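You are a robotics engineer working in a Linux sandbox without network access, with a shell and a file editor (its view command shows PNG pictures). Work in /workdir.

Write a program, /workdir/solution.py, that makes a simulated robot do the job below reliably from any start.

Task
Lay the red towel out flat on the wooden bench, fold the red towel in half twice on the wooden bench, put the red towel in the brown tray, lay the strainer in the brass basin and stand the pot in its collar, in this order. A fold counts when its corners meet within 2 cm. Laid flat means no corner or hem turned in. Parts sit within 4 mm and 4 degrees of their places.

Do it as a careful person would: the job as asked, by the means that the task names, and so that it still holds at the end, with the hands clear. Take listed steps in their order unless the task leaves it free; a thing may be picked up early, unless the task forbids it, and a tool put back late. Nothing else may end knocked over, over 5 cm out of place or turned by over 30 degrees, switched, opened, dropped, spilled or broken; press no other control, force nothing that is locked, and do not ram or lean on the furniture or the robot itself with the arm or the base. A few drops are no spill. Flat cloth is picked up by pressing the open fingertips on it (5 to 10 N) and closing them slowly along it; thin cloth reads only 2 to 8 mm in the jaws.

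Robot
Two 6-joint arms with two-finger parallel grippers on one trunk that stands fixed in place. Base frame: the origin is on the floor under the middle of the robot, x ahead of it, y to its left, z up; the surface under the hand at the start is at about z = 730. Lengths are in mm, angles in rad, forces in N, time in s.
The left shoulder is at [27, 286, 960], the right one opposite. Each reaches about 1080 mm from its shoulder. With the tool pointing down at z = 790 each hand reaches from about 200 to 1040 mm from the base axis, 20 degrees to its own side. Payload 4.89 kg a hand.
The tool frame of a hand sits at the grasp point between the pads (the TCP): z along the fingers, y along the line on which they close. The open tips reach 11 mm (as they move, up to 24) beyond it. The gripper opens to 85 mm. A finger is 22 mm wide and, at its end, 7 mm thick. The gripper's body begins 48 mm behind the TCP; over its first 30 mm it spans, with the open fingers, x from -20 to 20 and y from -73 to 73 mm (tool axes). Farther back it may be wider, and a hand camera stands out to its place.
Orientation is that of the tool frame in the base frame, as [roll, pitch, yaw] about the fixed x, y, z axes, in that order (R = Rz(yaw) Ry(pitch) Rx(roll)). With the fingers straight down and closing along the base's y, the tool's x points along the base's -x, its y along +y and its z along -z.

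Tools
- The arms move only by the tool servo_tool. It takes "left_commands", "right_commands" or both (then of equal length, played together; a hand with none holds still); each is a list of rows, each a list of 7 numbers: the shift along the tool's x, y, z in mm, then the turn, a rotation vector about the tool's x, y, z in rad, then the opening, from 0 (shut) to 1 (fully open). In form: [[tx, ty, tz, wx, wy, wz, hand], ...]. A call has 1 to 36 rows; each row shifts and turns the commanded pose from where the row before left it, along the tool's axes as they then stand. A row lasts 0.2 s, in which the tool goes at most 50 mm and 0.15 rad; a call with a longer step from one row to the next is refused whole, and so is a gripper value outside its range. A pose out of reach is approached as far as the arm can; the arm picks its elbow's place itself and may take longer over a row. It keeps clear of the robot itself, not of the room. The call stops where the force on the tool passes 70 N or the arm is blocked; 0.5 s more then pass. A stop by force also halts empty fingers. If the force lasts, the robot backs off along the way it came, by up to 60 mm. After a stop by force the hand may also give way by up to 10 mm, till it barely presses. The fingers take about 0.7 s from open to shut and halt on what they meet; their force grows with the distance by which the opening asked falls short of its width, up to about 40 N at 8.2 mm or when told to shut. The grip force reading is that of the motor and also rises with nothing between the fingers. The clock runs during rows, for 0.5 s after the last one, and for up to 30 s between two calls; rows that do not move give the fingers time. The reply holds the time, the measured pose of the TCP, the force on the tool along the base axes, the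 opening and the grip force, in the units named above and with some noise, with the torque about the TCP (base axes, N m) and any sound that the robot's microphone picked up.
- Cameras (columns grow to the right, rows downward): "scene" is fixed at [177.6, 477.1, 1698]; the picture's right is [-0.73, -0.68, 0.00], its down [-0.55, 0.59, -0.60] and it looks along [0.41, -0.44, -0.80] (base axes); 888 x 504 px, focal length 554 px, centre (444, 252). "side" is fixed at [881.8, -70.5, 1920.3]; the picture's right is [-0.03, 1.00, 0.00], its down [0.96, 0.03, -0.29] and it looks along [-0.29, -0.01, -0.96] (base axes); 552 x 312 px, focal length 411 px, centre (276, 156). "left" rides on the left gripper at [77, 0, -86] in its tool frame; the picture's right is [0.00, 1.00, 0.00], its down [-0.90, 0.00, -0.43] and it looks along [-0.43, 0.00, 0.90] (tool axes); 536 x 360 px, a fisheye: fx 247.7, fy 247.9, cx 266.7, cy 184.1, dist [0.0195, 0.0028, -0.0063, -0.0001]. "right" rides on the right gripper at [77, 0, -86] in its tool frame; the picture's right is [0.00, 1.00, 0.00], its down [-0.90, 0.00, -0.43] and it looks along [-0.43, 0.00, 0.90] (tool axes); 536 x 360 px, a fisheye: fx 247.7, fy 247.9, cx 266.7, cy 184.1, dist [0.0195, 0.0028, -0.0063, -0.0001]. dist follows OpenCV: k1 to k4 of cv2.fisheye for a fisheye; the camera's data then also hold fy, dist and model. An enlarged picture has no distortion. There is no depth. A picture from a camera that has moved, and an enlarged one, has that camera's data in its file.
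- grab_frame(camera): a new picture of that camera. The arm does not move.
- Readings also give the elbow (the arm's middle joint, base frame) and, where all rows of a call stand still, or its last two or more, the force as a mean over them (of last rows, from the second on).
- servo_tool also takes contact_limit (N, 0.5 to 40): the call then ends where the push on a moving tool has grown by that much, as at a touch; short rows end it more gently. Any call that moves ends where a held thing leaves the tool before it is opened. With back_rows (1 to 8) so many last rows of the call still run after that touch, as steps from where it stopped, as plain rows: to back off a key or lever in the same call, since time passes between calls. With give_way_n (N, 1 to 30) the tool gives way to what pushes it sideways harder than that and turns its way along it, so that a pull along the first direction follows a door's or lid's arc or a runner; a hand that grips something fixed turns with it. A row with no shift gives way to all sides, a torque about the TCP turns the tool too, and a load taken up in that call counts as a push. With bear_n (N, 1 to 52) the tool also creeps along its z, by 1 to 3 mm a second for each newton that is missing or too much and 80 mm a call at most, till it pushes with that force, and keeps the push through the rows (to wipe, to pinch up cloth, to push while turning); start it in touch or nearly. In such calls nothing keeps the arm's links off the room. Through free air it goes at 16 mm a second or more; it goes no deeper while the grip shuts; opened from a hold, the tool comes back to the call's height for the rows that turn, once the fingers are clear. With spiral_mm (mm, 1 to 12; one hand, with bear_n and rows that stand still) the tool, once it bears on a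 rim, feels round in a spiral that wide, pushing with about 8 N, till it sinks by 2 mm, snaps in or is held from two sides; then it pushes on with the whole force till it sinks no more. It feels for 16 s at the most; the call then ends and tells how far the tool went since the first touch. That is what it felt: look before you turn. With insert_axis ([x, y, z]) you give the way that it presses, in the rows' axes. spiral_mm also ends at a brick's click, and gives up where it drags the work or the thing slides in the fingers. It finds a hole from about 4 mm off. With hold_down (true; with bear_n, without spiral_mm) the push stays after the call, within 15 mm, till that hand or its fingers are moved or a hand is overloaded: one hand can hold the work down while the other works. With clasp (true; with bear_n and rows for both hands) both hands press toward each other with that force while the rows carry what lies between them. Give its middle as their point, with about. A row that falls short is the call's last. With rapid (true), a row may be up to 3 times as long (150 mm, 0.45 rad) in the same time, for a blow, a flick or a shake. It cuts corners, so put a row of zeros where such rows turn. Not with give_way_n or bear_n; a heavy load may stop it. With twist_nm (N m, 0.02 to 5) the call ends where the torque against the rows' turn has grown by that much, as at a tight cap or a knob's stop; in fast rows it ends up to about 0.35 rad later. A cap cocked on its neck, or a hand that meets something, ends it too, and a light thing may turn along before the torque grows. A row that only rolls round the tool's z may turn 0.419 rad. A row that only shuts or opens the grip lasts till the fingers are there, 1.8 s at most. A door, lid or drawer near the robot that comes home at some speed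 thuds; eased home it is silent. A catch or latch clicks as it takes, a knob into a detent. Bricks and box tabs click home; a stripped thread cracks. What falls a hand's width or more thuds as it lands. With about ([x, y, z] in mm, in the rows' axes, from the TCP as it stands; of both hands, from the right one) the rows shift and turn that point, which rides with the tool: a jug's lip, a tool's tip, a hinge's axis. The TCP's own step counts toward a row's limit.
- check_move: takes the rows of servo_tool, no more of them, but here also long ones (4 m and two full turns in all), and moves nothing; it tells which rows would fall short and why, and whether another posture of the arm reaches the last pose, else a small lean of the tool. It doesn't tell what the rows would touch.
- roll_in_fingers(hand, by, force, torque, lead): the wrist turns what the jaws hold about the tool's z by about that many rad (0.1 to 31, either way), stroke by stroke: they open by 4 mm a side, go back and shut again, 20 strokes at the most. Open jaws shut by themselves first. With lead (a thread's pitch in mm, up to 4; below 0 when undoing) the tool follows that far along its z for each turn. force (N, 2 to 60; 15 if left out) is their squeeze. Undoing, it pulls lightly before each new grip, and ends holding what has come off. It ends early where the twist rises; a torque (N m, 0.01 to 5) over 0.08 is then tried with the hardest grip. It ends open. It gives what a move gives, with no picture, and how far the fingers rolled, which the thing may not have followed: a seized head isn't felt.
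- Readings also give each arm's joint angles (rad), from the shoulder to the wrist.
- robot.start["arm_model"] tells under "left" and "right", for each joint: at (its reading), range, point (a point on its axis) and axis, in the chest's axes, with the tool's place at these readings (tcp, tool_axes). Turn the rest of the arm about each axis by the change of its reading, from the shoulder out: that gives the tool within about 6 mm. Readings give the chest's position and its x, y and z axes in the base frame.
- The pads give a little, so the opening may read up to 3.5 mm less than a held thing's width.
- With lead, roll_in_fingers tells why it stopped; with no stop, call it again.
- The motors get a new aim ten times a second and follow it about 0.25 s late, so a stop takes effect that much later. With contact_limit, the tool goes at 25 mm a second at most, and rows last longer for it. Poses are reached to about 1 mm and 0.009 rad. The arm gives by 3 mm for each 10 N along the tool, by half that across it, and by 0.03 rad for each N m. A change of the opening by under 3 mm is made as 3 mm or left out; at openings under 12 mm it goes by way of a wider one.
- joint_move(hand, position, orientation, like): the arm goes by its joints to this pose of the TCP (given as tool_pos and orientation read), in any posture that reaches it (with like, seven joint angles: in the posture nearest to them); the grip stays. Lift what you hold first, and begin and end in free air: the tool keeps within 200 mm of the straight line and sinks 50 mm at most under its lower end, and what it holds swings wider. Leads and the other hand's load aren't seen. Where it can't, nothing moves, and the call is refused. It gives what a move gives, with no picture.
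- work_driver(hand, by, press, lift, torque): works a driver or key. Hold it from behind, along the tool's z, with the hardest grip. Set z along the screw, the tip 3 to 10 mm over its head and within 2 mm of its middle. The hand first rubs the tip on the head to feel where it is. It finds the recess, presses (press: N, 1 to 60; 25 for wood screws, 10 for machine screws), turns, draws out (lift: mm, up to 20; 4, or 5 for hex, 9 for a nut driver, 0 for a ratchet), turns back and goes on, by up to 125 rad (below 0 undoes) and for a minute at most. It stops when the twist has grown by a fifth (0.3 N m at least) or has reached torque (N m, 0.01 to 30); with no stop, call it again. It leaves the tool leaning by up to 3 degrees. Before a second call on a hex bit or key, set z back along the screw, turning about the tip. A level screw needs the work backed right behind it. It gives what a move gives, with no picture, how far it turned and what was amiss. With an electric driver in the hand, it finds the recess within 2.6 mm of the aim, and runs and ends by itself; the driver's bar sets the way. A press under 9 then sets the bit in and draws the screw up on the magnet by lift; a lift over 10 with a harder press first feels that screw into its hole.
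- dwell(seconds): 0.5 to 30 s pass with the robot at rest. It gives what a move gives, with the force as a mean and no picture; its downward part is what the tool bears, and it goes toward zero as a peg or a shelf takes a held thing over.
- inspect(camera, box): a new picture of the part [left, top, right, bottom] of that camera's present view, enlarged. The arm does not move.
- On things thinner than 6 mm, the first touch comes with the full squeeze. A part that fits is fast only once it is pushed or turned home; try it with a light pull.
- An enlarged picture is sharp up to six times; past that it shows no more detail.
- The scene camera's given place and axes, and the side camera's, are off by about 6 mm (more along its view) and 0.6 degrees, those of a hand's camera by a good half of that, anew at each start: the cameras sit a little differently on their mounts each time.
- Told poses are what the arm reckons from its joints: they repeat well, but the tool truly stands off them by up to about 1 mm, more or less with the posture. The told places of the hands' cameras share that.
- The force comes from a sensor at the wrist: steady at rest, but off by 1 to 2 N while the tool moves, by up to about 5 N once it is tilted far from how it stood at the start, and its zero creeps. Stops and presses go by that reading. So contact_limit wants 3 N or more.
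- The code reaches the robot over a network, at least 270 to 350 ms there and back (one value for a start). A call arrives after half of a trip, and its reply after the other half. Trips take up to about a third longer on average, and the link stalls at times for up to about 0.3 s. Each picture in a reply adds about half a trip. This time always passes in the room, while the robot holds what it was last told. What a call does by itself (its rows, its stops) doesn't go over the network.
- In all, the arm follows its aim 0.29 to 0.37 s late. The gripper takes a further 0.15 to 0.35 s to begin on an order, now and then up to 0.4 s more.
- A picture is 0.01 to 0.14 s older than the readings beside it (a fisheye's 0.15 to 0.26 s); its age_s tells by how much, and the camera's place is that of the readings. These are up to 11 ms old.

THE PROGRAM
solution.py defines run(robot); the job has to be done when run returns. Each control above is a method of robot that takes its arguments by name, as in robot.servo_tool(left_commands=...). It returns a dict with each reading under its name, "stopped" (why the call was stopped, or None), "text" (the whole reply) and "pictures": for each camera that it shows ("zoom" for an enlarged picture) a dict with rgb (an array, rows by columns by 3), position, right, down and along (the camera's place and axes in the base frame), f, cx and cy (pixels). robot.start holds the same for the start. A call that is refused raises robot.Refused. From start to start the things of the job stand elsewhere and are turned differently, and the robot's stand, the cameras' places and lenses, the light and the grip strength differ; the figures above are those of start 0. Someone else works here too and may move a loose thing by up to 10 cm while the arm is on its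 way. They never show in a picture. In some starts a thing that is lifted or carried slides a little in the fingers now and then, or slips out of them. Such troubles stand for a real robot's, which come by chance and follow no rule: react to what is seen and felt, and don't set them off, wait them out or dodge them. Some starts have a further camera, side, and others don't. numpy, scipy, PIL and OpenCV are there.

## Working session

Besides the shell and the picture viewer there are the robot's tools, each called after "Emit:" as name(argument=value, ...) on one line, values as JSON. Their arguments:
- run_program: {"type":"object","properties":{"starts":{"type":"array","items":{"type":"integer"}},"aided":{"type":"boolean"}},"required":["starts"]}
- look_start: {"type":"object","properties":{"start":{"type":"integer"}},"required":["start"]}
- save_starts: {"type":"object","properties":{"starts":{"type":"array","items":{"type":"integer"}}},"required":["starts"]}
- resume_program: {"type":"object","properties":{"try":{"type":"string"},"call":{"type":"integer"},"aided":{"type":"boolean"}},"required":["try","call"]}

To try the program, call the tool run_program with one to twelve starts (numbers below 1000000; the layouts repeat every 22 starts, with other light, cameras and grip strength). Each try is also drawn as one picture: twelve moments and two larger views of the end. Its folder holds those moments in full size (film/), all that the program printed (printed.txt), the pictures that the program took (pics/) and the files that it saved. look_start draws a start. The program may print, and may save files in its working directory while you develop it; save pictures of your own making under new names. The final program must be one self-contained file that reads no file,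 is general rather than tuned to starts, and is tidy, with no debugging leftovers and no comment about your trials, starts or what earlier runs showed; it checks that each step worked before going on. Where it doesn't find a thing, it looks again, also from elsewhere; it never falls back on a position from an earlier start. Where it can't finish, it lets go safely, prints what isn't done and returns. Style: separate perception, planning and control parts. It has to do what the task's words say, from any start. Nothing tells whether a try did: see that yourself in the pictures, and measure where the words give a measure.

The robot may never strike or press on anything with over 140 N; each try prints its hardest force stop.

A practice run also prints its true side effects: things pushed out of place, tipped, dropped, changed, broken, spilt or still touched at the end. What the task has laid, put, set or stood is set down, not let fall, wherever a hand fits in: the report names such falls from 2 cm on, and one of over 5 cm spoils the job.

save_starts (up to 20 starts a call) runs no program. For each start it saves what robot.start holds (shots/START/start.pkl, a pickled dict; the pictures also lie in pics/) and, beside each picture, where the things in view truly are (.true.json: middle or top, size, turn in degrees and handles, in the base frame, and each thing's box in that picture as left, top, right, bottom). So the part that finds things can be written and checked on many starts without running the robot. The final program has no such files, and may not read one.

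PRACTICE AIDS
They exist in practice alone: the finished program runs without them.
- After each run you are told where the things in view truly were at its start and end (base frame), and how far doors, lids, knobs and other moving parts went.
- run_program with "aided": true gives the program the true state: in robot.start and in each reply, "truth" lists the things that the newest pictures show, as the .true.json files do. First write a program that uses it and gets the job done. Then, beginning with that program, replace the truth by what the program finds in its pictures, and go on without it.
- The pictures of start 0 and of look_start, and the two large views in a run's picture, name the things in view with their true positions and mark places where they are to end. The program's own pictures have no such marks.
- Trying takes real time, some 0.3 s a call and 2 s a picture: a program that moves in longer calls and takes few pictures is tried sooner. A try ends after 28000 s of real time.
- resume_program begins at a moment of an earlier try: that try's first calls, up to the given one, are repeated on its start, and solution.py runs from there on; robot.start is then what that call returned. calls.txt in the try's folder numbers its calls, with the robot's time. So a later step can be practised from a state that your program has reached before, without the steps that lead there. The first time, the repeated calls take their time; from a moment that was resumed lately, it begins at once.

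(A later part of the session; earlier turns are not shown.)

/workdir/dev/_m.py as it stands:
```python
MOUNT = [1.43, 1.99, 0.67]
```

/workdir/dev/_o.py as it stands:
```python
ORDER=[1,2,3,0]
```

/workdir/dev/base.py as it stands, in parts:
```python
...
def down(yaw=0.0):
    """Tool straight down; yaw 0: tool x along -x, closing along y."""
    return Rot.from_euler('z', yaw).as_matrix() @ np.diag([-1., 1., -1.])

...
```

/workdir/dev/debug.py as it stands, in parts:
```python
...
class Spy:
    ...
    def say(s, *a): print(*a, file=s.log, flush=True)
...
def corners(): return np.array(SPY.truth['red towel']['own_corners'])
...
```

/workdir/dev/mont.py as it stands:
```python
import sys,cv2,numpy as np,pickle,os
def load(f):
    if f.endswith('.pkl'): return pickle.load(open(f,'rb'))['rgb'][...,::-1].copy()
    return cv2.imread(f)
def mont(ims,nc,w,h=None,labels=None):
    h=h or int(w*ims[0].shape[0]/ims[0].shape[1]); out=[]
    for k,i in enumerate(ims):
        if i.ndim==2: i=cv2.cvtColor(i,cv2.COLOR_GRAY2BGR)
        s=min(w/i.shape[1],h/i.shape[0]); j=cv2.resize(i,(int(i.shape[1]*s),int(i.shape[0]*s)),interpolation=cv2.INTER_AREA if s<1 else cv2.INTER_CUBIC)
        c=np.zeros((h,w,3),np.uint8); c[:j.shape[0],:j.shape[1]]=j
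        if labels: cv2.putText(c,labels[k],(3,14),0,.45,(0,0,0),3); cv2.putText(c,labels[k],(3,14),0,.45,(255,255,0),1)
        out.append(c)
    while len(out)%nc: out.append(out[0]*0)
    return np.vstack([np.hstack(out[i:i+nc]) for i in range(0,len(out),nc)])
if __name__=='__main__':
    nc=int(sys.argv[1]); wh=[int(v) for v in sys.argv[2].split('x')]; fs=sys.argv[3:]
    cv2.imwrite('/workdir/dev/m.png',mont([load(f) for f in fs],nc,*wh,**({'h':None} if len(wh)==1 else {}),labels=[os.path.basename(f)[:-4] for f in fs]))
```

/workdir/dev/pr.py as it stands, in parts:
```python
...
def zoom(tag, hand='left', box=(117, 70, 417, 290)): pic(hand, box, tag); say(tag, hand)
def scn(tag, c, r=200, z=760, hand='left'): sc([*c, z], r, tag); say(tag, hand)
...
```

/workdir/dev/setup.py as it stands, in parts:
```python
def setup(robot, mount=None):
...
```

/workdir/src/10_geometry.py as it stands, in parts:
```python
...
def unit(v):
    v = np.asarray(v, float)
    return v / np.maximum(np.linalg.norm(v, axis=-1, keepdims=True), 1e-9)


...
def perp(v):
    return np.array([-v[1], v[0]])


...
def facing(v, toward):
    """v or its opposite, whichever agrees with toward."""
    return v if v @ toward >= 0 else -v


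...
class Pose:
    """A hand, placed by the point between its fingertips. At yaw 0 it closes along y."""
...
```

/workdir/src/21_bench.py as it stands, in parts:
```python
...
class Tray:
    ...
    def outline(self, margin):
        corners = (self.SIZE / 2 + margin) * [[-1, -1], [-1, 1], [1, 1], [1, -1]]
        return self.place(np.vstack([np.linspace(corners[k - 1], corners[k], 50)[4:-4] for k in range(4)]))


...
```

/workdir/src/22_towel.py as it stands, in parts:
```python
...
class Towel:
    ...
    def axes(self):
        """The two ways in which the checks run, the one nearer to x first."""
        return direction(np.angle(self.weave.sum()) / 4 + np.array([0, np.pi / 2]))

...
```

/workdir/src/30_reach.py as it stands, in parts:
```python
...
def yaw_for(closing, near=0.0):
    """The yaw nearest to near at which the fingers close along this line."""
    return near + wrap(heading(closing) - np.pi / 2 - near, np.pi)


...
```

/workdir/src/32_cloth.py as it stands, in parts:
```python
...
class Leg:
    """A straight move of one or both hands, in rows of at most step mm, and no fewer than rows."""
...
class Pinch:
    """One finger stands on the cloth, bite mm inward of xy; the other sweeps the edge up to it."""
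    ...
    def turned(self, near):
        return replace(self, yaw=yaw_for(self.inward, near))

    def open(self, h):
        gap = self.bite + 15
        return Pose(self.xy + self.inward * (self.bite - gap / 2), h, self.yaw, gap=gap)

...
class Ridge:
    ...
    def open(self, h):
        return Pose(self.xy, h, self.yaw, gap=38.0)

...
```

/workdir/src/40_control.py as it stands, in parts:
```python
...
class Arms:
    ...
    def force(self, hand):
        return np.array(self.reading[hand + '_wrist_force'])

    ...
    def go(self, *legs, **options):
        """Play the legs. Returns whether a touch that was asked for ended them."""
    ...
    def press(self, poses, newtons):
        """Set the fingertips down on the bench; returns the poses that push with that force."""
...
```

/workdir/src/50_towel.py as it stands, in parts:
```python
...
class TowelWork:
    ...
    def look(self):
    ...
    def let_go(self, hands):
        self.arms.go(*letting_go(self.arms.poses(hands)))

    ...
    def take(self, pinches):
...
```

```bash
cd /workdir; cat dev/x.sh dev/mk.sh dev/lim.py dev/debug.py dev/e57.py dev/e60.py dev/e49.py; ls dev | head -100; cat dev/st.py
```

```text
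#!/bin/bash
cd /workdir; echo "$3" > dev/_o.py; dev/rs.sh $1 dev/_o.py dev/pr.py dev/$2.py; date +%T
#!/bin/bash
cd /workdir; cat src/*.py "$@" dev/debug.py > solution.py; python3 -m py_compile solution.py
STEPS = 17

# ---- development hooks ----
import pickle, time
class Spy:
    def __init__(s, robot):
        s.r = robot; s.start = robot.start; s.Refused = robot.Refused; s.n = 0; s.truth = {}; s.state = robot.start; s.tag = ''; s.log = open('log.txt', 'w'); s.t0 = time.time(); s.note(robot.start)
        for cam in ('left', 'right', 'scene'):
            if cam not in s.start.setdefault('pictures', {}):
                o = robot.grab_frame(camera=cam); s.start['pictures'].update(o['pictures'])
                for t in o.get('truth') or []: s.truth[t['name']] = t
        if 'left_tool_pos' not in s.start:
            o = robot.dwell(seconds=.5); s.start.update({k: v for k, v in o.items() if k != 'pictures'})
    def note(s, o):
        for t in o.get('truth') or []: s.truth[t['name']] = t
        if 'left_tool_pos' in o: s.state = o
        for k, p in (o.get('pictures') or {}).items():
            if o is s.start: break
            s.n += 1
            pickle.dump(dict(p, truth=dict(s.truth), state={k: v for k, v in s.state.items() if k not in ('pictures', 'truth')}), open(f'p{s.n:03d}_{s.tag}.pkl', 'wb'))
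            t = s.truth.get('red towel', {})
            s.say(f'pic {s.n} {s.tag}', np.array(t.get('own_corners', []), int).tolist(), t.get('lies_open'), t.get('top_z'))
        return o
    def say(s, *a): print(*a, file=s.log, flush=True)
    def __getattr__(s, name):
        def call(**k):
            o = s.note(getattr(s.r, name)(**k))
            if name == 'servo_tool':
                ex = ' | '.join(l[:260] for l in o['text'].split('\n') if not l.startswith(('left_', 'right_', 'time', 'chest', 'left joints', 'right joints', 'truth')))
                s.say(f"  [{time.time()-s.t0:.0f}] t={o['time']}", *[f"{h[0]} {np.round(np.array(o[h+'_tool_pos'])-[0,0,730],1).tolist()} F{o[h+'_wrist_force']} g{o[h+'_finger_gap']}" for h in HANDS if h+'_commands' in k], ex)
            if name == 'servo_tool' and 'reach' in o['text']: s.say('   joints', o['left_joint angles'], o['right_joint angles'])
            if name == 'check_move': s.say('check', o['text'][:400].replace('\n', ' | '))
            return o
        return call
_run = run
def run(robot):
    global SPY
    SPY = Spy(robot)
    try: _run(SPY)
    except Exception as e:
        import traceback; SPY.say(traceback.format_exc()); print('EXC', repr(e)[:150])
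def corners(): return np.array(SPY.truth['red towel']['own_corners'])
def pic(cam, box=None, tag=''):
    SPY.tag = tag
    o = SPY.grab_frame(camera=cam) if box is None else SPY.inspect(camera=cam, box=[int(v) for v in box])
    return next(iter(o['pictures'].values()))
def _tagged(cls, names):
    for n in names:
        def mk(f, n):
            def g(self, *a, **k):
                SPY.tag = n; SPY.say('==', n)
                try: return f(self, *a, **k)
                except Trouble as e: SPY.tag = n+'X'; SPY.say('!!', n, e); raise
            return g
        if hasattr(cls, n): setattr(cls, n, mk(getattr(cls, n), n))
_tagged(TowelWork, ['trail', 'spread', 'stroke', 'curls', 'fold_once', 'fold_again', 'stow'])

_tagged(BrassWork, ['try_to_stack', 'calibrate', 'grip', 'set_into', 'check_seat', 'stand_up'])
_tagged(Scene, ['find_bench', 'find_tray', 'find_parts'])
_NAMES = {'basin': 'brass basin', 'strainer': 'brass strainer', 'pot': 'brass water pot'}
def _fit(f):
    def g(part, pictures, **k):
        r = f(part, pictures, **k); q = r.part; t = SPY.truth.get(_NAMES[q.name]); c = q.on_axis(q.height/2)
        SPY.say('fit', q.name, len(pictures), c.round(1), 'lean', np.degrees(q.lean).round(1), 'dfoot', (q.foot-part.foot).round(1), 'share %.2f' % r.share, t and ((c-t['centre']).round(1).tolist(), t['tilt']))
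        return r
    return g
fit_part, fit_collar = _fit(fit_part), _fit(fit_collar)

_ei = Eyes.__init__
def _eyes_init(self, *a): _ei(self, *a); SPY.truth['mount'] = self.mount
Eyes.__init__ = _eyes_init
_tagged(TowelWork, ['calibrate', 'recover'])
def _bench(f):
    def g(self):
        f(self); b = self.bench
        SPY.truth.setdefault('wooden bench', {'top': [*(b.low + b.high) / 2, 730]})
    return g
Scene.find_bench = _bench(Scene.find_bench)

def _logged(name, show):
    f = globals()[name]
    def g(*a, **k):
        r = f(*a, **k); SPY.say('--', name, show(r, *a)); return r
    globals()[name] = g
_logged('corner_heights', lambda r, *a: r.round().ravel())
_logged('is_folded', lambda r, t, n: (n, r, t.size().round(), round(t.share, 3), round(Checks(t, 1).disorder(), 3)))
_logged('read_sheet', lambda r, t: (round(t.share, 2), r and [(int(f.depth), int(np.degrees(heading(f.outward))), 'T' * any(f is g for g in r.flaps_on_top())) for f in r.flaps]))
def run(robot):
    global IDX; IDX = ORDER
    w = setup(robot, MOUNT); t = w.look(); say('start')
    a = w.arms; H = 'right'; C = t.corners(); inward = facing(perp(unit(C[1, 0] - C[0, 0])), np.array([0, 1.])); sp = C[0, 0] + S * unit(C[1, 0] - C[0, 0])
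    pin = Pinch(sp, inward, BITE).turned(0); w.take({H: pin}); zoom('took', H, BOX); tr = w.scene.tray; ax, up = tr.axes()
    def P(y, h, lean=LEAN): return {H: Pose(tr.xy + y * up + (S - 75) * ax, h, tr.yaw, lean * up, 0.0)}
    a.go(Leg({H: pin.shut(20)}, step=10), Leg(P(200, HH), step=15)); zoom('rim', H, BOX)
    a.go(Leg(P(80, HH), step=15)); zoom('over', H, BOX)
    a.go(Leg(P(-10, HH, .5), step=15)); zoom('over', H, BOX)
    a.go(Leg(P(-80, HH, .3), step=15)); zoom('over', H, BOX)
    a.go(Leg(P(-96, 15, .25), step=10)); w.let_go([H]); a.go(w.parked); scn('end', tr.xy, 160, hand=H); w.last_seen = tr.xy; w.look()
def run(robot):
    global IDX; IDX = ORDER
    w = setup(robot, MOUNT); a = w.arms; w.last_seen = w.scene.tray.place([-50, 300]); w.fold_again(w.look()); a.go(w.parked); scn('f2', w.last_seen, 130, 750)
    w.stow(w.look()); a.go(w.parked); scn('f3', w.last_seen, 150, 750); w.look()
def regrip(w, t, bite, lean, press):
    a = w.arms; H = 'right'; C = t.corners(); inward = facing(perp(unit(C[1, 0] - C[0, 0])), np.array([0, 1.])); mid = C[:, 0].mean(0)
    near_ = t.outline[abs((t.outline - mid) @ perp(inward)) < 12]; sp = mid + inward * ((near_ - mid) @ inward).min()
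    yaw = yaw_for(inward, 0); gap = (bite + 14) / np.cos(lean)
    def at(g, h): return {H: Pose(sp + inward * (bite - g / 2 * np.cos(lean)), h + (g / 2 + 7) * np.sin(lean), yaw, lean * inward, g)}
    a.go({**w.parked, **at(gap, 80)}); f0 = a.force(H)[2]; a.go(Leg(at(gap, 12), step=30), Leg(at(gap, .5), step=6))
    h = a.pose(H).h - at(gap, 0)[H].h + 0.3 * (a.force(H)[2] - f0 - press); a.go(at(gap, h)); zoom('down', H, (187, 120, 347, 240))
    a.go(Leg(at(0, h), rows=10), at(0, h)); zoom('shut', H, (187, 120, 347, 240))
    p = at(0, 0)[H]; a.go(Leg({H: p.but(h=25)}, step=10), Leg({H: p.but(xy=p.xy - 40 * inward, h=50, lean=.9 * inward)}, step=15), Leg({H: p.but(xy=p.xy - 90 * inward, h=50, lean=.9 * inward)}, step=15)); zoom('drag', H, (187, 120, 347, 240))
    a.go(Leg({H: p.but(xy=p.xy - 110 * inward, h=12, lean=.6 * inward)}, step=15)); w.let_go([H]); c = t.middle - 110 * inward; w.spot = c; t = w.look(); say(f'== {bite} {lean} {press}', H); return t
def run(robot):
    w = setup(robot, MOUNT); t = w.look(); say('start')
    for v in VARS: t = regrip(w, t, *v)
_m.py
_o.py
base.py
bl.sh
calls.sh
cen.py
debug.py
e1.py
e10.py
e11.py
e12.py
e13.py
e14.py
e15.py
e16.py
e17.py
e18.py
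e19.py
e2.py
e20.py
e21.py
e22.py
e23.py
e24.py
e25.py
e26.py
e27.py
e28.py
e29.py
e3.py
e30.py
e31.py
e32.py
e33.py
e34.py
e35.py
e36.py
e37.py
e38.py
e39.py
e4.py
e40.py
e41.py
e42.py
e43.py
e44.py
e45.py
e46.py
e47.py
e48.py
e49.py
e5.py
e50.py
e51.py
e52.py
e53.py
e54.py
e55.py
e56.py
e57.py
e58.py
e59.py
e6.py
e60.py
e7.py
e8.py
e9.py
ed.py
fl.py
folded.txt
hist.py
last.sh
lib.py
lib2.py
lim.py
m.png
m1.png
m2.png
mk.sh
mont.py
moved.py
pr.py
prof.py
raw.py
rs.sh
seg0.py
setup.py
show.py
src.py
st.py
summ.py
summ2.py
t_br0.py
t_br1.py
t_br2.py
t_br3.py
t_br4.py
t_br5.py
t_c1.py
t_c2.py
import sys,re,numpy as np
from itertools import combinations
S=lambda v:str(np.asarray(v).tolist()).replace(' ','')
for d in sys.argv[1:]:
    print(d[5:],end=' '); idx=None; last=None; t=0
    for l in open(d+'/log.txt'):
        m=re.search(r' t=([\d.]+)',l)
        if m: t=float(m[1])
        if l.startswith('!!'): print(' {'+l.strip()[3:90]+'} ',end='')
        if l.startswith('pic') and '[[' in l: last=np.array(eval(l[l.index('[['):l.index(']]')+2]))-[0,0,730]; tail=l[l.index(']]')+2:].split()
        if l.startswith('== '):
            n=l[3:].strip(); print({'trail':'t','spread':'S','stroke':'k','curls':'c','recover':'R','stow':' STOW','try_to_stack':' B','stand_up':'U','shear':'D'}.get(n,''),end='')
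            if n=='fold_once':
                K=last; c=K[:,:2]-K[:,:2].mean(0); idx=[np.argmax(c@s) for s in ([-1,-1],[1,-1],[1,1],[-1,1])]; print(f'\n  t={t:.0f} flat z',S(K[idx,2]),*tail,end='')
        if l.startswith('-- is_folded'):
            r=re.sub(r'np\.\w+\(|array\(|[()]|np\.| |_','',l[13:].strip()).replace('.,',',').replace('.]',']'); K=last[idx]
            if r[0]=='1': print(' f1 R',S(K[0]-K[1]),'L',S(K[3]-K[2]),r[2:],end=' ')
            else: print('\n   f2',*[k+S(K[:,i]-(K[2,i] if i<2 else 0)) for i,k in enumerate('xyz')],'P%.0f D%.0f'%tuple(max(np.linalg.norm((a-b)[:n]) for a,b in combinations(K,2)) for n in (2,3)),r[2:],end=' ')
    print(f' end t={t:.0f}')
```

```bash
cd /workdir; for d in runs/097_*; do echo $d; awk '/== stow/{c++} c==1{n++; if(n<=14)print}' $d/log.txt | grep ' t=' | sed -n 3,5p | cut -c1-110; done; cat dev/pr.py dev/rs.sh dev/setup.py
```

```text
runs/097_start176
  [790] t=306.0 r [386.4, -79.4, 25.9] F[-0.2, 0.0, 7.4] g35.6 
  [808] t=310.2 r [387.4, -62.4, 32.1] F[-0.2, 0.0, 0.3] g4.4 
  [859] t=318.5 r [449.4, -503.9, 38.1] F[-0.2, 1.6, 0.7] g3.5 
runs/097_start177
  [876] t=331.3 r [407.0, -145.1, 26.0] F[-2.3, 1.7, 6.7] g36.1 
  [896] t=335.2 r [407.0, -130.9, 31.4] F[-0.5, 0.4, -0.4] g1.7 
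  [946] t=343.1 r [440.2, -559.7, 37.9] F[0.7, 1.0, 0.6] g1.7 
runs/097_start180
  [1482] t=622.4 r [493.3, 54.5, 26.0] F[-1.2, 0.0, 6.9] g35.6 
  [1493] t=625.9 r [493.1, 70.8, 32.0] F[0.5, -0.4, -0.9] g2.4 
  [1533] t=634.1 r [540.6, -370.9, 37.9] F[0.8, 0.9, 0.3] g2.4 
runs/097_start181
runs/097_start183
runs/097_start186
  [1218] t=505.4 r [341.9, -135.1, 25.7] F[-2.2, 0.8, 7.9] g36.1 
  [1233] t=508.7 r [340.6, -120.1, 31.8] F[0.0, -1.1, 0.6] g1.1 
  [1249] t=512.1 r [388.3, -262.1, 58.0] F[-1.8, -0.8, -1.0] g0.8 stopped in row 12 (right hand): the held thi
runs/097_start187
  [870] t=315.2 r [360.7, -299.9, 25.9] F[0.7, 0.8, 9.6] g35.3 
  [886] t=318.5 r [359.8, -284.5, 32.3] F[0.1, -0.1, 0.0] g2.1 
  [931] t=326.5 r [414.3, -720.7, 36.4] F[-0.7, 0.2, 1.0] g2.1 
runs/097_start188
  [1043] t=392.2 r [405.1, -195.9, 26.0] F[-0.7, 0.2, 8.0] g35.6 
  [1063] t=395.6 r [404.7, -179.9, 30.8] F[0.0, 0.1, -0.6] g5.0 
  [1145] t=403.7 r [443.9, -612.4, 39.7] F[-0.6, 1.7, 0.2] g4.3 
runs/097_start190
  [1763] t=693.7 r [308.6, -259.3, 26.3] F[-2.9, 1.6, 13.9] g35.7 
  [1780] t=697.0 r [309.2, -244.5, 33.8] F[-0.1, -0.8, -0.4] g2.0 
  [1789] t=699.0 r [324.3, -282.8, 49.4] F[-0.1, 0.2, -0.2] g2.0 right hand out of reach, approached as far as
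runs/097_start191
runs/097_start195
  [1329] t=515.4 r [318.5, -360.2, 27.3] F[-1.5, 3.3, 13.3] g36.7 
  [1342] t=518.8 r [316.1, -344.2, 34.3] F[-0.1, 0.1, -1.0] g1.2 
  [1353] t=522.0 r [390.8, -484.8, 58.9] F[-5.2, -0.6, 1.6] g0.0 stopped in row 12 (right hand): the held thin
runs/097_start197
  [1349] t=522.6 r [386.3, -137.9, 26.0] F[0.1, 1.2, 6.7] g36.0 
  [1360] t=526.0 r [386.0, -122.7, 32.0] F[1.4, -0.1, -0.4] g1.7 
  [1397] t=534.0 r [447.2, -554.0, 39.0] F[1.2, 1.8, -0.4] g1.7 
def spread_(): K = corners(); return [(K[:, i] - (K[2, i] if i < 2 else 730)).astype(int).tolist() for i in range(3)] + [round(max(dist(a[:n], b[:n]) for a, b in combinations(K, 2))) for n in (2, 3)]
def say(tag, hand='left'): print(tag, corners()[2, :2], *spread_(), SPY.truth['red towel']['top_z'], SPY.state[hand + '_finger_gap'])
def zoom(tag, hand='left', box=(117, 70, 417, 290)): pic(hand, box, tag); say(tag, hand)
def scn(tag, c, r=200, z=760, hand='left'): sc([*c, z], r, tag); say(tag, hand)
IDX = [0, 1, 2, 3]
def order():
    global IDX
    K = corners(); r = sorted(np.argsort(K[:, 1])[:2], key=lambda k: -K[k, 2]); l = sorted(np.argsort(K[:, 1])[2:], key=lambda k: K[k, 2]); IDX = r + l
def spread_(): K = corners()[IDX]; return [(K[:, i] - (K[2, i] if i < 2 else 730)).astype(int).tolist() for i in range(3)] + [round(max(dist(a[:n], b[:n]) for a, b in combinations(K, 2))) for n in (2, 3)]
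#!/bin/bash
# rs.sh RUN exp.py : build with that run's left mount
cd /workdir
python3 - "$1" > dev/_m.py <<'PY'
import sys,glob,pickle
print('MOUNT =', pickle.load(open(sorted(glob.glob(f'/workdir/runs/{sys.argv[1]}/p*.pkl'))[-1],'rb'))['truth']['mount']['left'][:3].round(2).tolist())
PY
shift; dev/mk.sh dev/_m.py dev/setup.py "$@"
def setup(robot, mount=None):
    T = SPY.truth
    if 'wooden bench' not in T: pic('left', None, 'cal')
    bx, by, _ = T['wooden bench']['top']; bench = Bench([bx, by]-BENCH_SIZE/2, [bx, by]+BENCH_SIZE/2)
    a = Arms(robot, bench); eyes = Eyes(robot, a); scene = Scene(a, eyes); scene.bench = bench
    t = T.get('brown tray', {'centre': [bx-270, by-250], 'yaw': -90}); scene.tray = Tray(np.array(t['centre'][:2]), np.radians(t['yaw']+90))
    scene.parts['basin'] = BASIN.put(np.array(T.get('brass basin', {'centre': [bx-40, by-180, 755]})['centre']), (0, 0))
    if mount is not None: eyes.mount['left'][:3] = mount
    SPY.tag = 'look'
    return TowelWork(a, eyes, scene)
def sc(p, r=170, tag='sc'):
    P = SPY.start['pictures']['scene']; px = project(P, np.array(p, float)); k = r * P['f'] / dist(p, P['position'])
    pic('scene', [max(0, px[0]-k), max(0, px[1]-k), min(887, px[0]+k), min(503, px[1]+k)], tag)
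def near(w, xy, yaw, hand='left', d=130, lean=.55):
    a = w.arms; P = Pose(np.zeros(2), 0, yaw, lean*direction(yaw))
    ray = P.axes() @ unit([-.12, 0, 1]); P = P.shifted(np.array([*xy, 735]) - (d+75)*ray - P.camera())
    a.go({hand: P.but(h=P.h+60)}, {hand: P}); SPY.tag = 'z'; return w.eyes.close_up(hand, circle(xy, 45, 5))
```

```bash
cd /workdir; cat dev/calls.sh; for r in 177 187 186; do echo $r; awk '/== stow/{c++} c==0{l=$0} / t=/{if(c==0)t=$0} END{print t}' runs/097_start$r/log.txt | cut -c1-60; done; grep -nE ' 3(1[5-9]|2[0-9])\.' runs/097_start177/calls.txt | cut -c1-80; grep -nE ' 30[0-9]\.' runs/097_start187/calls.txt | cut -c1-80; python3 dev/st.py runs/097_start177 runs/097_start187; grep pic runs/097_start177/log.txt | grep -m2 fold_again
```

```text
#!/bin/bash
# picture number -> call number
for d in "$@"; do echo -n "$d: "; paste -d= <(ls /workdir/runs/$d/p*.pkl | xargs -n1 basename | sed 's/.pkl//;s/^p0*//') <(grep -E 'inspect|grab_frame' /workdir/runs/$d/calls.txt | awk '{print $1}') | tr '\n' ' '; echo; done
177
  [853] t=318.1 l [496.7, -46.7, 404.4] F[1.1, 0.6, -0.1] g8
187
  [848] t=301.8 l [520.1, 509.9, 261.1] F[-0.2, -0.1, -0.7] 
186
  [1196] t=491.8 l [426.2, -36.2, 403.6] F[0.0, 1.1, 0.2] g8
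93:93 318.1 s servo_tool
94:94 318.5 s inspect
95:95 322.3 s servo_tool
96:96 322.6 s grab_frame
97:97 329.1 s servo_tool
88:88 301.8 s servo_tool
89:89 302.1 s inspect
90:90 306.6 s servo_tool
91:91 306.9 s grab_frame
097_start177 ttSSSkc
  t=255 flat z [1,1,1,9] 0.99 742.0 f1 R [4,10,1] L [5,7,3] True,[152,410],0.503,0.008 
   f2 x[-3,-5,0,3] y[-10,-9,0,2] z[16,20,10,10] P14 D17 True,[157,209],0.262,0.019  STOW
   f2 x[7,-17,0,3] y[-12,-40,0,4] z[24,30,17,17] P48 D50 False,[182,227],0.299,0.059 ttSSkc
  t=511 flat z [6,1,1,11] 0.98 742.0 f1 R [0,8,2] L [-35,74,7] True,[151,415],0.503,0.011 
   f2 x[-35,-29,0,-36] y[63,65,0,74] z[6,8,1,9] P82 D83 True,[148,210],0.255,0.057  STOW
   f2 x[-8,-4,0,-4] y[-29,-28,0,0] z[16,16,15,19] P30 D30 False,[155,227],0.29,0.073 tt end t=661
097_start187 tSSkSkc
  t=239 flat z [1,1,1,15] 0.99 748.0 f1 R [-1,-4,3] L [11,-8,14] True,[151,419],0.517,0.004 
   f2 x[13,8,0,7] y[4,-8,0,-4] z[18,16,1,5] P14 D22 True,[151,209],0.26,0.06  STOW
   f2 x[12,7,0,3] y[10,-17,0,-1] z[19,11,6,8] P27 D29 True,[161,221],0.271,0.033  STOW {stow stopped in row 12 (right hand): the arm was blocked (forearm on something outside)} R
   f2 x[19,21,0,-3] y[9,48,0,12] z[1,1,1,4] P52 D52 True,[161,225],0.272,0.053  STOW
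   f2 x[79,63,0,-46] y[430,396,0,213] z[1,1,6,31] P437 D437 False,[223,425],0.491,0.21 tSSSSSS {spread the cloth was not caught} RS end t=661
pic 20 fold_again [[350, 48, 750], [355, 57, 740], [358, 59, 740], [352, 47, 746]] 0.27 750.0
pic 33 fold_again [[361, 48, 738], [390, -17, 731], [354, 57, 739], [355, 46, 736]] 0.26 759.0
```

```bash
cd /workdir; cat > dev/e61.py <<'E'
def autoorder():
    global IDX
    IDX = ORDER
def run(robot):
    autoorder()
    w = setup(robot, MOUNT); w.last_seen = corners()[:, :2].mean(0) + [75, -100]; t = w.look(); say('start')
    a = w.arms; H = 'right'; C = t.corners(); inward = facing(perp(unit(C[1, 0] - C[0, 0])), np.array([0, 1.])); mid = C[0, 0] + S * unit(C[1, 0] - C[0, 0])
    near_ = t.outline[abs((t.outline - mid) @ perp(inward)) < 12]; off = ((near_ - mid) @ inward).min(); sp = mid + inward * off; print('off', off)
    yaw = yaw_for(inward, 0); gap = BITE + 12; BOX = (187, 120, 347, 240)
    def at(g, h):
        lean = min(DROP / (g + 7), MAXLEAN)
        return {H: Pose(sp + inward * (BITE - g / 2 * np.cos(lean)), h - g / 2 * np.sin(lean), yaw, lean * inward, g)}
    a.go({**w.parked, **at(gap, 80)}); down = a.press(at(gap, 80), PRESS); h = down[H].h - at(gap, 0)[H].h; print('h', h)
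    a.go(at(gap, h)); zoom('down', H, BOX); print(a.force(H)); real = a.pose; a.pose = lambda hand: a.aim[hand]
    G = np.linspace(gap, 0, 13)[1:]
    for part in (G[:5], G[5:8], G[8:]):
        a.go(*[at(g, h) for g in part]); zoom('shut', H, BOX); print(a.force(H))
    a.go(at(0, h + 9)); a.pose = real; tr = w.scene.tray; ax, up = tr.axes()
    def P(y, h, lean=.9): return {H: Pose(tr.xy + y * up + (S - 75) * ax, h, tr.yaw, lean * up, 0.0)}
    a.go(Leg(at(0, 20), step=10), Leg(P(200, 44), step=15)); zoom('rim', H, BOX)
    a.go(Leg(P(80, 42), step=15), Leg(P(-10, 42, .5), step=15), Leg(P(-100 + BITE, 40, .3), step=15), Leg(P(-116 + BITE, 15, .25), step=10)); say('in', H)
    w.let_go([H]); a.go(w.parked); scn('end', tr.xy, 160, hand=H)
E
python3 - <<'E'
import re,numpy as np
for r in (177,187,186,180,197,195,176):
    last=None
    for l in open(f'/workdir/runs/097_start{r}/log.txt'):
        if l.startswith('pic') and '[[' in l: last=np.array(eval(l[l.index('[['):l.index(']]')+2]))
        if l.startswith('== fold_once'):
            c=last[:,:2]-last[:,:2].mean(0); print(r,[int(np.argmax(c@s)) for s in ([-1,-1],[1,-1],[1,1],[-1,1])])
E
dev/x.sh 097_start177 e61 "ORDER=[0,1,2,3]; S=70; BITE=30; DROP=5; MAXLEAN=.2; PRESS=14"
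```

```text
177 [3, 0, 1, 2]
177 [3, 0, 1, 2]
187 [0, 3, 2, 1]
186 [1, 2, 3, 0]
180 [2, 1, 0, 3]
197 [3, 0, 1, 2]
195 [3, 0, 1, 2]
176 [1, 2, 3, 0]
13:00:45
```

```bash
cd /workdir; dev/x.sh 097_start177 e61 "ORDER=[3,0,1,2]; S=70; BITE=30; DROP=5; MAXLEAN=.2; PRESS=14"
```

```text
13:00:50
```

Emit:
resume_program(try="097_start177", call=94, aided=true)

```text
start 177: the program ran to its end; ended at 355 s after 22 calls; force stops 0; side effects: none; picture: runs/098_start177/film.png
truly, at the start (base frame, mm): red towel middle [614.0, 175.0, 750.0], its own corners [[720.0, 119.0, 731.0], [576.0, 183.0, 731.0], [566.0, 117.0, 733.0], [693.0, 232.0, 731.0]], 21% lying open; wooden bench top [728.0, -270.0, 730.0], turned 90.0 degrees; towel tray top [455.0, -458.0, 735.0], turned -96.0 degrees; brass basin middle [698.0, -500.0, 755.0], turned -78.0 degrees; brass strainer middle [823.0, -710.0, 744.0], turned -58.0 degrees; brass water pot middle [838.0, -556.0, 783.0], turned -78.0 degrees; brown tray middle [455.0, -458.0, 741.0], turned -96.0 degrees
truly, at the end (base frame, mm): red towel middle [448.0, -454.0, 739.0], its own corners [[378.0, -369.0, 744.0], [395.0, -344.0, 747.0], [398.0, -342.0, 748.0], [400.0, -360.0, 753.0]], 27% lying open; wooden bench top [728.0, -270.0, 730.0], turned 90.0 degrees; towel tray top [455.0, -457.0, 735.0], turned -96.0 degrees; brass basin middle [698.0, -500.0, 755.0], turned -78.0 degrees; brass strainer middle [823.0, -710.0, 744.0], turned -58.0 degrees; brass water pot middle [838.0, -556.0, 783.0], turned -78.0 degrees; reed mat middle [762.0, -572.0, 732.0], turned -78.0 degrees; brown tray middle [455.0, -457.0, 741.0], turned -96.0 degrees
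start [358.  59.] [-3, -5, 0, 3] [-10, -9, 0, 2] [16, 20, 10, 10] 14 17 750.0 85.1
off -5.121217429562211
h 2.7126182889549995
down [358.  59.] [-3, -5, 0, 3] [-11, -9, 0, 2] [16, 20, 10, 10] 14 17 750.0 43.1
[-4.1 -1.9 11.8]
shut [358.  59.] [-3, -5, 0, 3] [-11, -9, 0, 2] [16, 20, 10, 10] 14 17 750.0 26.0
[-2.2 -7.3 12.1]
shut [358.  59.] [-3, -6, 0, 3] [-11, -10, 0, 1] [16, 20, 10, 10] 14 17 750.0 12.3
[-2.8 -6.6 11.5]
shut [357.  66.] [-3, -6, 0, 3] [-11, -10, 0, 2] [16, 20, 10, 10] 15 18 750.0 8.1
[ 0.  -2.1  6.9]
rim [401. -77.] [6, -7, 0, 3] [-14, -19, 0, 2] [18, 12, 11, 12] 23 23 786.0 2.8
in [ 398. -342.] [5, -17, 0, 3] [-16, -25, 0, 2] [23, 14, 17, 18] 34 34 762.0 2.8
end [ 398. -342.] [5, -17, 0, 3] [-16, -25, 0, 2] [23, 14, 17, 18] 34 34 755.0 85.1
```

```bash
cd /workdir; ls runs/098_start177/*.pkl; cat dev/raw.py; python3 dev/raw.py 3 520 runs/098_start177/p*_{down,shut,rim,end}.pkl
```

```text
runs/098_start177/p001_look.pkl
runs/098_start177/p002_down.pkl
runs/098_start177/p003_shut.pkl
runs/098_start177/p004_shut.pkl
runs/098_start177/p005_shut.pkl
runs/098_start177/p006_rim.pkl
runs/098_start177/p007_end.pkl
import sys,pickle,cv2,os
sys.path.insert(0,'/workdir/dev')
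from mont import mont
fs=sys.argv[3:]
cv2.imwrite('/workdir/dev/m.png',mont([pickle.load(open(f,'rb'))['rgb'][...,::-1].copy() for f in fs],int(sys.argv[1]),int(sys.argv[2]),labels=[f.split('/')[-2][:3]+f.split('/')[-2][9:]+' '+os.path.basename(f)[1:-4] for f in fs]))
```

View /workdir/dev/m.png

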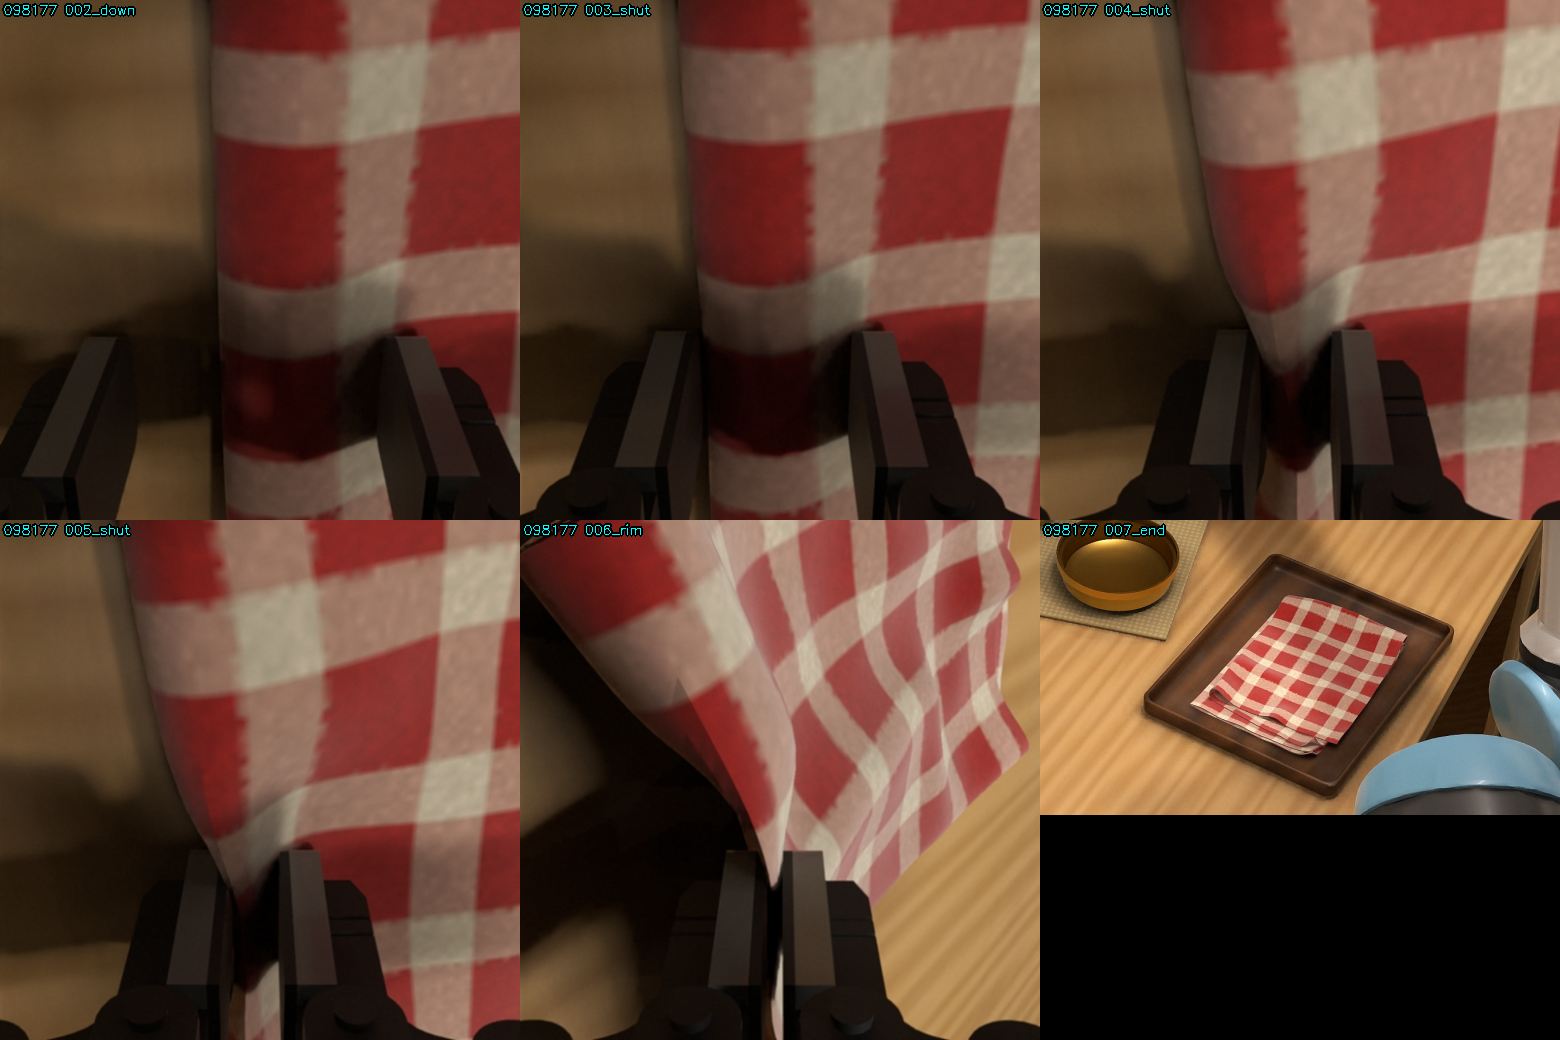

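```bash
cd /workdir; dev/x.sh 097_start177 e61 "ORDER=[3,0,1,2]; S=70; BITE=45; DROP=5; MAXLEAN=.2; PRESS=14"
```

```text
13:13:39
```

Emit:
resume_program(try="097_start177", call=94, aided=true)

```text
start 177: the program ran to its end; ended at 356 s after 22 calls; force stops 0; side effects: none; picture: runs/099_start177/film.png
truly, at the start (base frame, mm): red towel middle [614.0, 175.0, 750.0], its own corners [[720.0, 119.0, 731.0], [576.0, 183.0, 731.0], [566.0, 117.0, 733.0], [693.0, 232.0, 731.0]], 21% lying open; wooden bench top [728.0, -270.0, 730.0], turned 90.0 degrees; towel tray top [455.0, -458.0, 735.0], turned -96.0 degrees; brass basin middle [698.0, -500.0, 755.0], turned -78.0 degrees; brass strainer middle [823.0, -710.0, 744.0], turned -58.0 degrees; brass water pot middle [838.0, -556.0, 783.0], turned -78.0 degrees; brown tray middle [455.0, -458.0, 741.0], turned -96.0 degrees
truly, at the end (base frame, mm): red towel middle [450.0, -447.0, 739.0], its own corners [[386.0, -362.0, 744.0], [399.0, -333.0, 748.0], [403.0, -330.0, 750.0], [402.0, -358.0, 752.0]], 27% lying open; wooden bench top [728.0, -270.0, 730.0], turned 90.0 degrees; towel tray top [455.0, -457.0, 735.0], turned -96.0 degrees; brass basin middle [698.0, -500.0, 755.0], turned -78.0 degrees; brass strainer middle [823.0, -710.0, 744.0], turned -58.0 degrees; brass water pot middle [838.0, -556.0, 783.0], turned -78.0 degrees; reed mat middle [762.0, -572.0, 732.0], turned -78.0 degrees; brown tray middle [455.0, -457.0, 741.0], turned -96.0 degrees
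start [358.  59.] [-3, -5, 0, 3] [-10, -9, 0, 2] [16, 20, 10, 10] 14 17 750.0 85.1
off -4.307228753631743
h 2.5538247347870993
down [358.  59.] [-3, -5, 0, 3] [-11, -9, 0, 2] [16, 20, 10, 10] 14 17 750.0 58.0
[-0.1 -2.  11. ]
shut [358.  57.] [-3, -5, 0, 3] [-11, -10, 0, 1] [16, 20, 10, 10] 14 17 750.0 32.5
[-2.7 -6.8 12.1]
shut [358.  60.] [-3, -5, 0, 3] [-11, -9, 0, 2] [16, 20, 10, 10] 14 17 756.0 17.9
[-2.7 -7.1 11.5]
shut [357.  67.] [-3, -5, 0, 3] [-12, -10, 0, 1] [16, 20, 10, 10] 14 17 757.0 11.2
[-2.  -3.4  6.5]
rim [405. -82.] [6, -5, 0, 3] [-20, -25, 0, 3] [18, 14, 12, 13] 29 29 790.0 3.6
in [ 403. -330.] [3, -13, 0, 4] [-25, -29, 0, 3] [21, 14, 18, 20] 36 37 769.0 3.9
end [ 403. -330.] [3, -13, 0, 4] [-25, -29, 0, 3] [22, 14, 18, 20] 36 37 757.0 85.1
```

```bash
cd /workdir; python3 dev/raw.py 3 450 runs/099_start177/p*_{down,shut,rim,end}.pkl
```

```text
(no output)
```

View /workdir/dev/m.png

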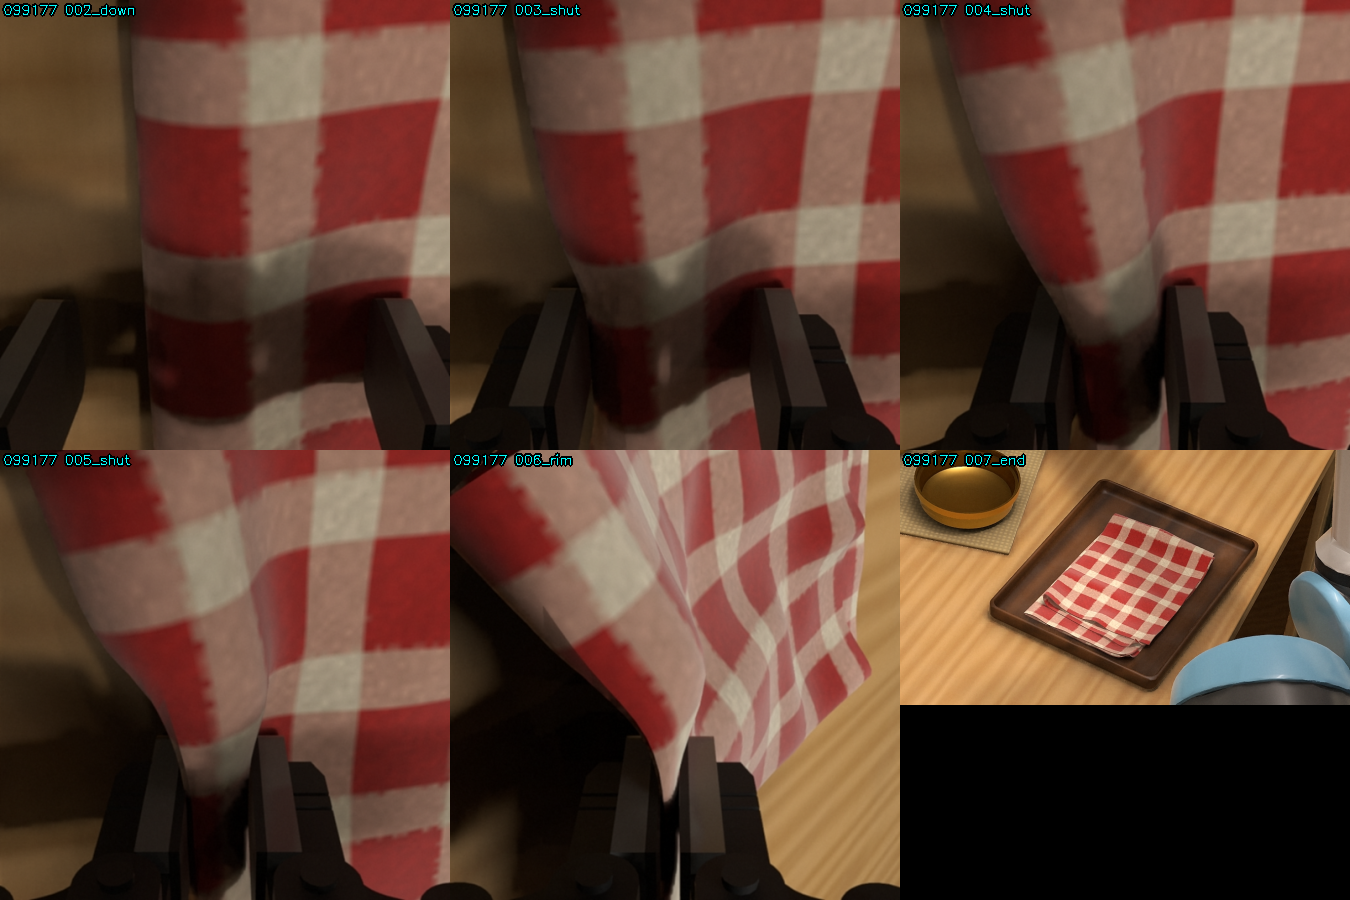

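```bash
cd /workdir; cat > dev/e62.py <<'E'
def run(robot):
    global IDX; IDX = ORDER
    w = setup(robot, MOUNT); w.last_seen = corners()[:, :2].mean(0) + [75, -100]; t = w.look(); say('start')
    a = w.arms; H = 'right'; C = t.corners(); inward = facing(perp(unit(C[1, 0] - C[0, 0])), np.array([0, 1.])); mid = C[0, 0] + S * unit(C[1, 0] - C[0, 0])
    near_ = t.outline[abs((t.outline - mid) @ perp(inward)) < 12]; off = ((near_ - mid) @ inward).min(); sp = mid + inward * off
    BOX = (167, 105, 367, 255); pin = Pinch(sp, inward, BITE).turned(0); w.take({H: pin}); zoom('took', H, BOX); yaw = pin.yaw
    def J(y, h, g=0., L=.9): return {H: Pose(sp + inward * (y + g / 2 * np.cos(L)), h + g / 2 * np.sin(L), yaw, L * inward, g)}
    a.go(Leg(J(BITE, 16), step=10)); zoom('lean', H, BOX)
    a.go(Leg(J(BITE, 16, 30), rows=5), Leg(J(BITE, 16, 30), rows=2)); zoom('open', H, BOX)
    a.go(Leg(J(BITE + PULL, 9, 30), rows=4)); zoom('pull', H, BOX)
    a.go(Leg(J(BITE + PULL, 9), rows=6), Leg(J(BITE + PULL, 9), rows=2)); zoom('shut', H, BOX)
    tr = w.scene.tray; ax, up = tr.axes()
    def P(y, h, lean=.9): return {H: Pose(tr.xy + y * up + (S - 75) * ax, h, tr.yaw, lean * up, 0.0)}
    a.go(Leg(P(200, 44), step=15)); say('rim', H)
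    a.go(Leg(P(80, 42), step=15), Leg(P(-10, 42, .5), step=15), Leg(P(-100 + BITE, 40, .3), step=15), Leg(P(-116 + BITE, 15, .25), step=10)); say('in', H)
    w.let_go([H]); a.go(w.parked); scn('end', tr.xy, 160, hand=H)
E
dev/x.sh 097_start177 e62 "ORDER=[3,0,1,2]; S=70; BITE=42; PULL=-10"
```

```text
13:16:54
```

Emit:
resume_program(try="097_start177", call=94, aided=true)

```text
start 177: the program ran to its end; ended at 359 s after 22 calls; force stops 0; side effects: none; picture: runs/100_start177/film.png
truly, at the start (base frame, mm): red towel middle [614.0, 175.0, 750.0], its own corners [[720.0, 119.0, 731.0], [576.0, 183.0, 731.0], [566.0, 117.0, 733.0], [693.0, 232.0, 731.0]], 21% lying open; wooden bench top [728.0, -270.0, 730.0], turned 90.0 degrees; towel tray top [455.0, -458.0, 735.0], turned -96.0 degrees; brass basin middle [698.0, -500.0, 755.0], turned -78.0 degrees; brass strainer middle [823.0, -710.0, 744.0], turned -58.0 degrees; brass water pot middle [838.0, -556.0, 783.0], turned -78.0 degrees; brown tray middle [455.0, -458.0, 741.0], turned -96.0 degrees
truly, at the end (base frame, mm): red towel middle [452.0, -456.0, 739.0], its own corners [[391.0, -367.0, 748.0], [402.0, -342.0, 748.0], [405.0, -340.0, 749.0], [403.0, -363.0, 751.0]], 27% lying open; wooden bench top [728.0, -270.0, 730.0], turned 90.0 degrees; towel tray top [455.0, -457.0, 735.0], turned -96.0 degrees; brass basin middle [698.0, -500.0, 755.0], turned -78.0 degrees; brass strainer middle [823.0, -710.0, 744.0], turned -58.0 degrees; brass water pot middle [838.0, -556.0, 783.0], turned -78.0 degrees; reed mat middle [762.0, -572.0, 732.0], turned -78.0 degrees; brown tray middle [455.0, -457.0, 741.0], turned -96.0 degrees
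start [358.  59.] [-3, -5, 0, 3] [-10, -9, 0, 2] [16, 20, 10, 10] 14 17 750.0 85.1
took [358.  57.] [-4, -5, 0, 2] [-11, -9, 0, 2] [16, 20, 10, 10] 14 16 763.0 3.1
lean [358.  57.] [-4, -5, 0, 2] [-11, -9, 0, 2] [16, 20, 9, 10] 14 16 762.0 3.1
open [358.  57.] [-4, -5, 0, 2] [-11, -9, 0, 2] [16, 20, 9, 10] 14 16 765.0 30.0
pull [358.  57.] [-4, -6, 0, 2] [-11, -9, 0, 2] [16, 20, 10, 10] 14 17 760.0 30.0
shut [359.  56.] [-2, -6, 0, 3] [-13, -14, 0, 1] [16, 20, 10, 10] 17 20 757.0 3.1
rim [411. -84.] [3, -3, 0, 2] [-18, -21, 0, 3] [18, 19, 12, 12] 25 25 790.0 3.1
in [ 405. -339.] [1, -11, 0, 3] [-21, -25, 0, 2] [21, 18, 18, 19] 30 30 773.0 3.9
end [ 405. -340.] [1, -11, 0, 3] [-21, -25, 0, 2] [21, 18, 18, 19] 30 30 761.0 85.1
```

```bash
cd /workdir; python3 dev/raw.py 3 450 $(ls runs/100_start177/p*.pkl | tail -n +2)
```

```text
(no output)
```

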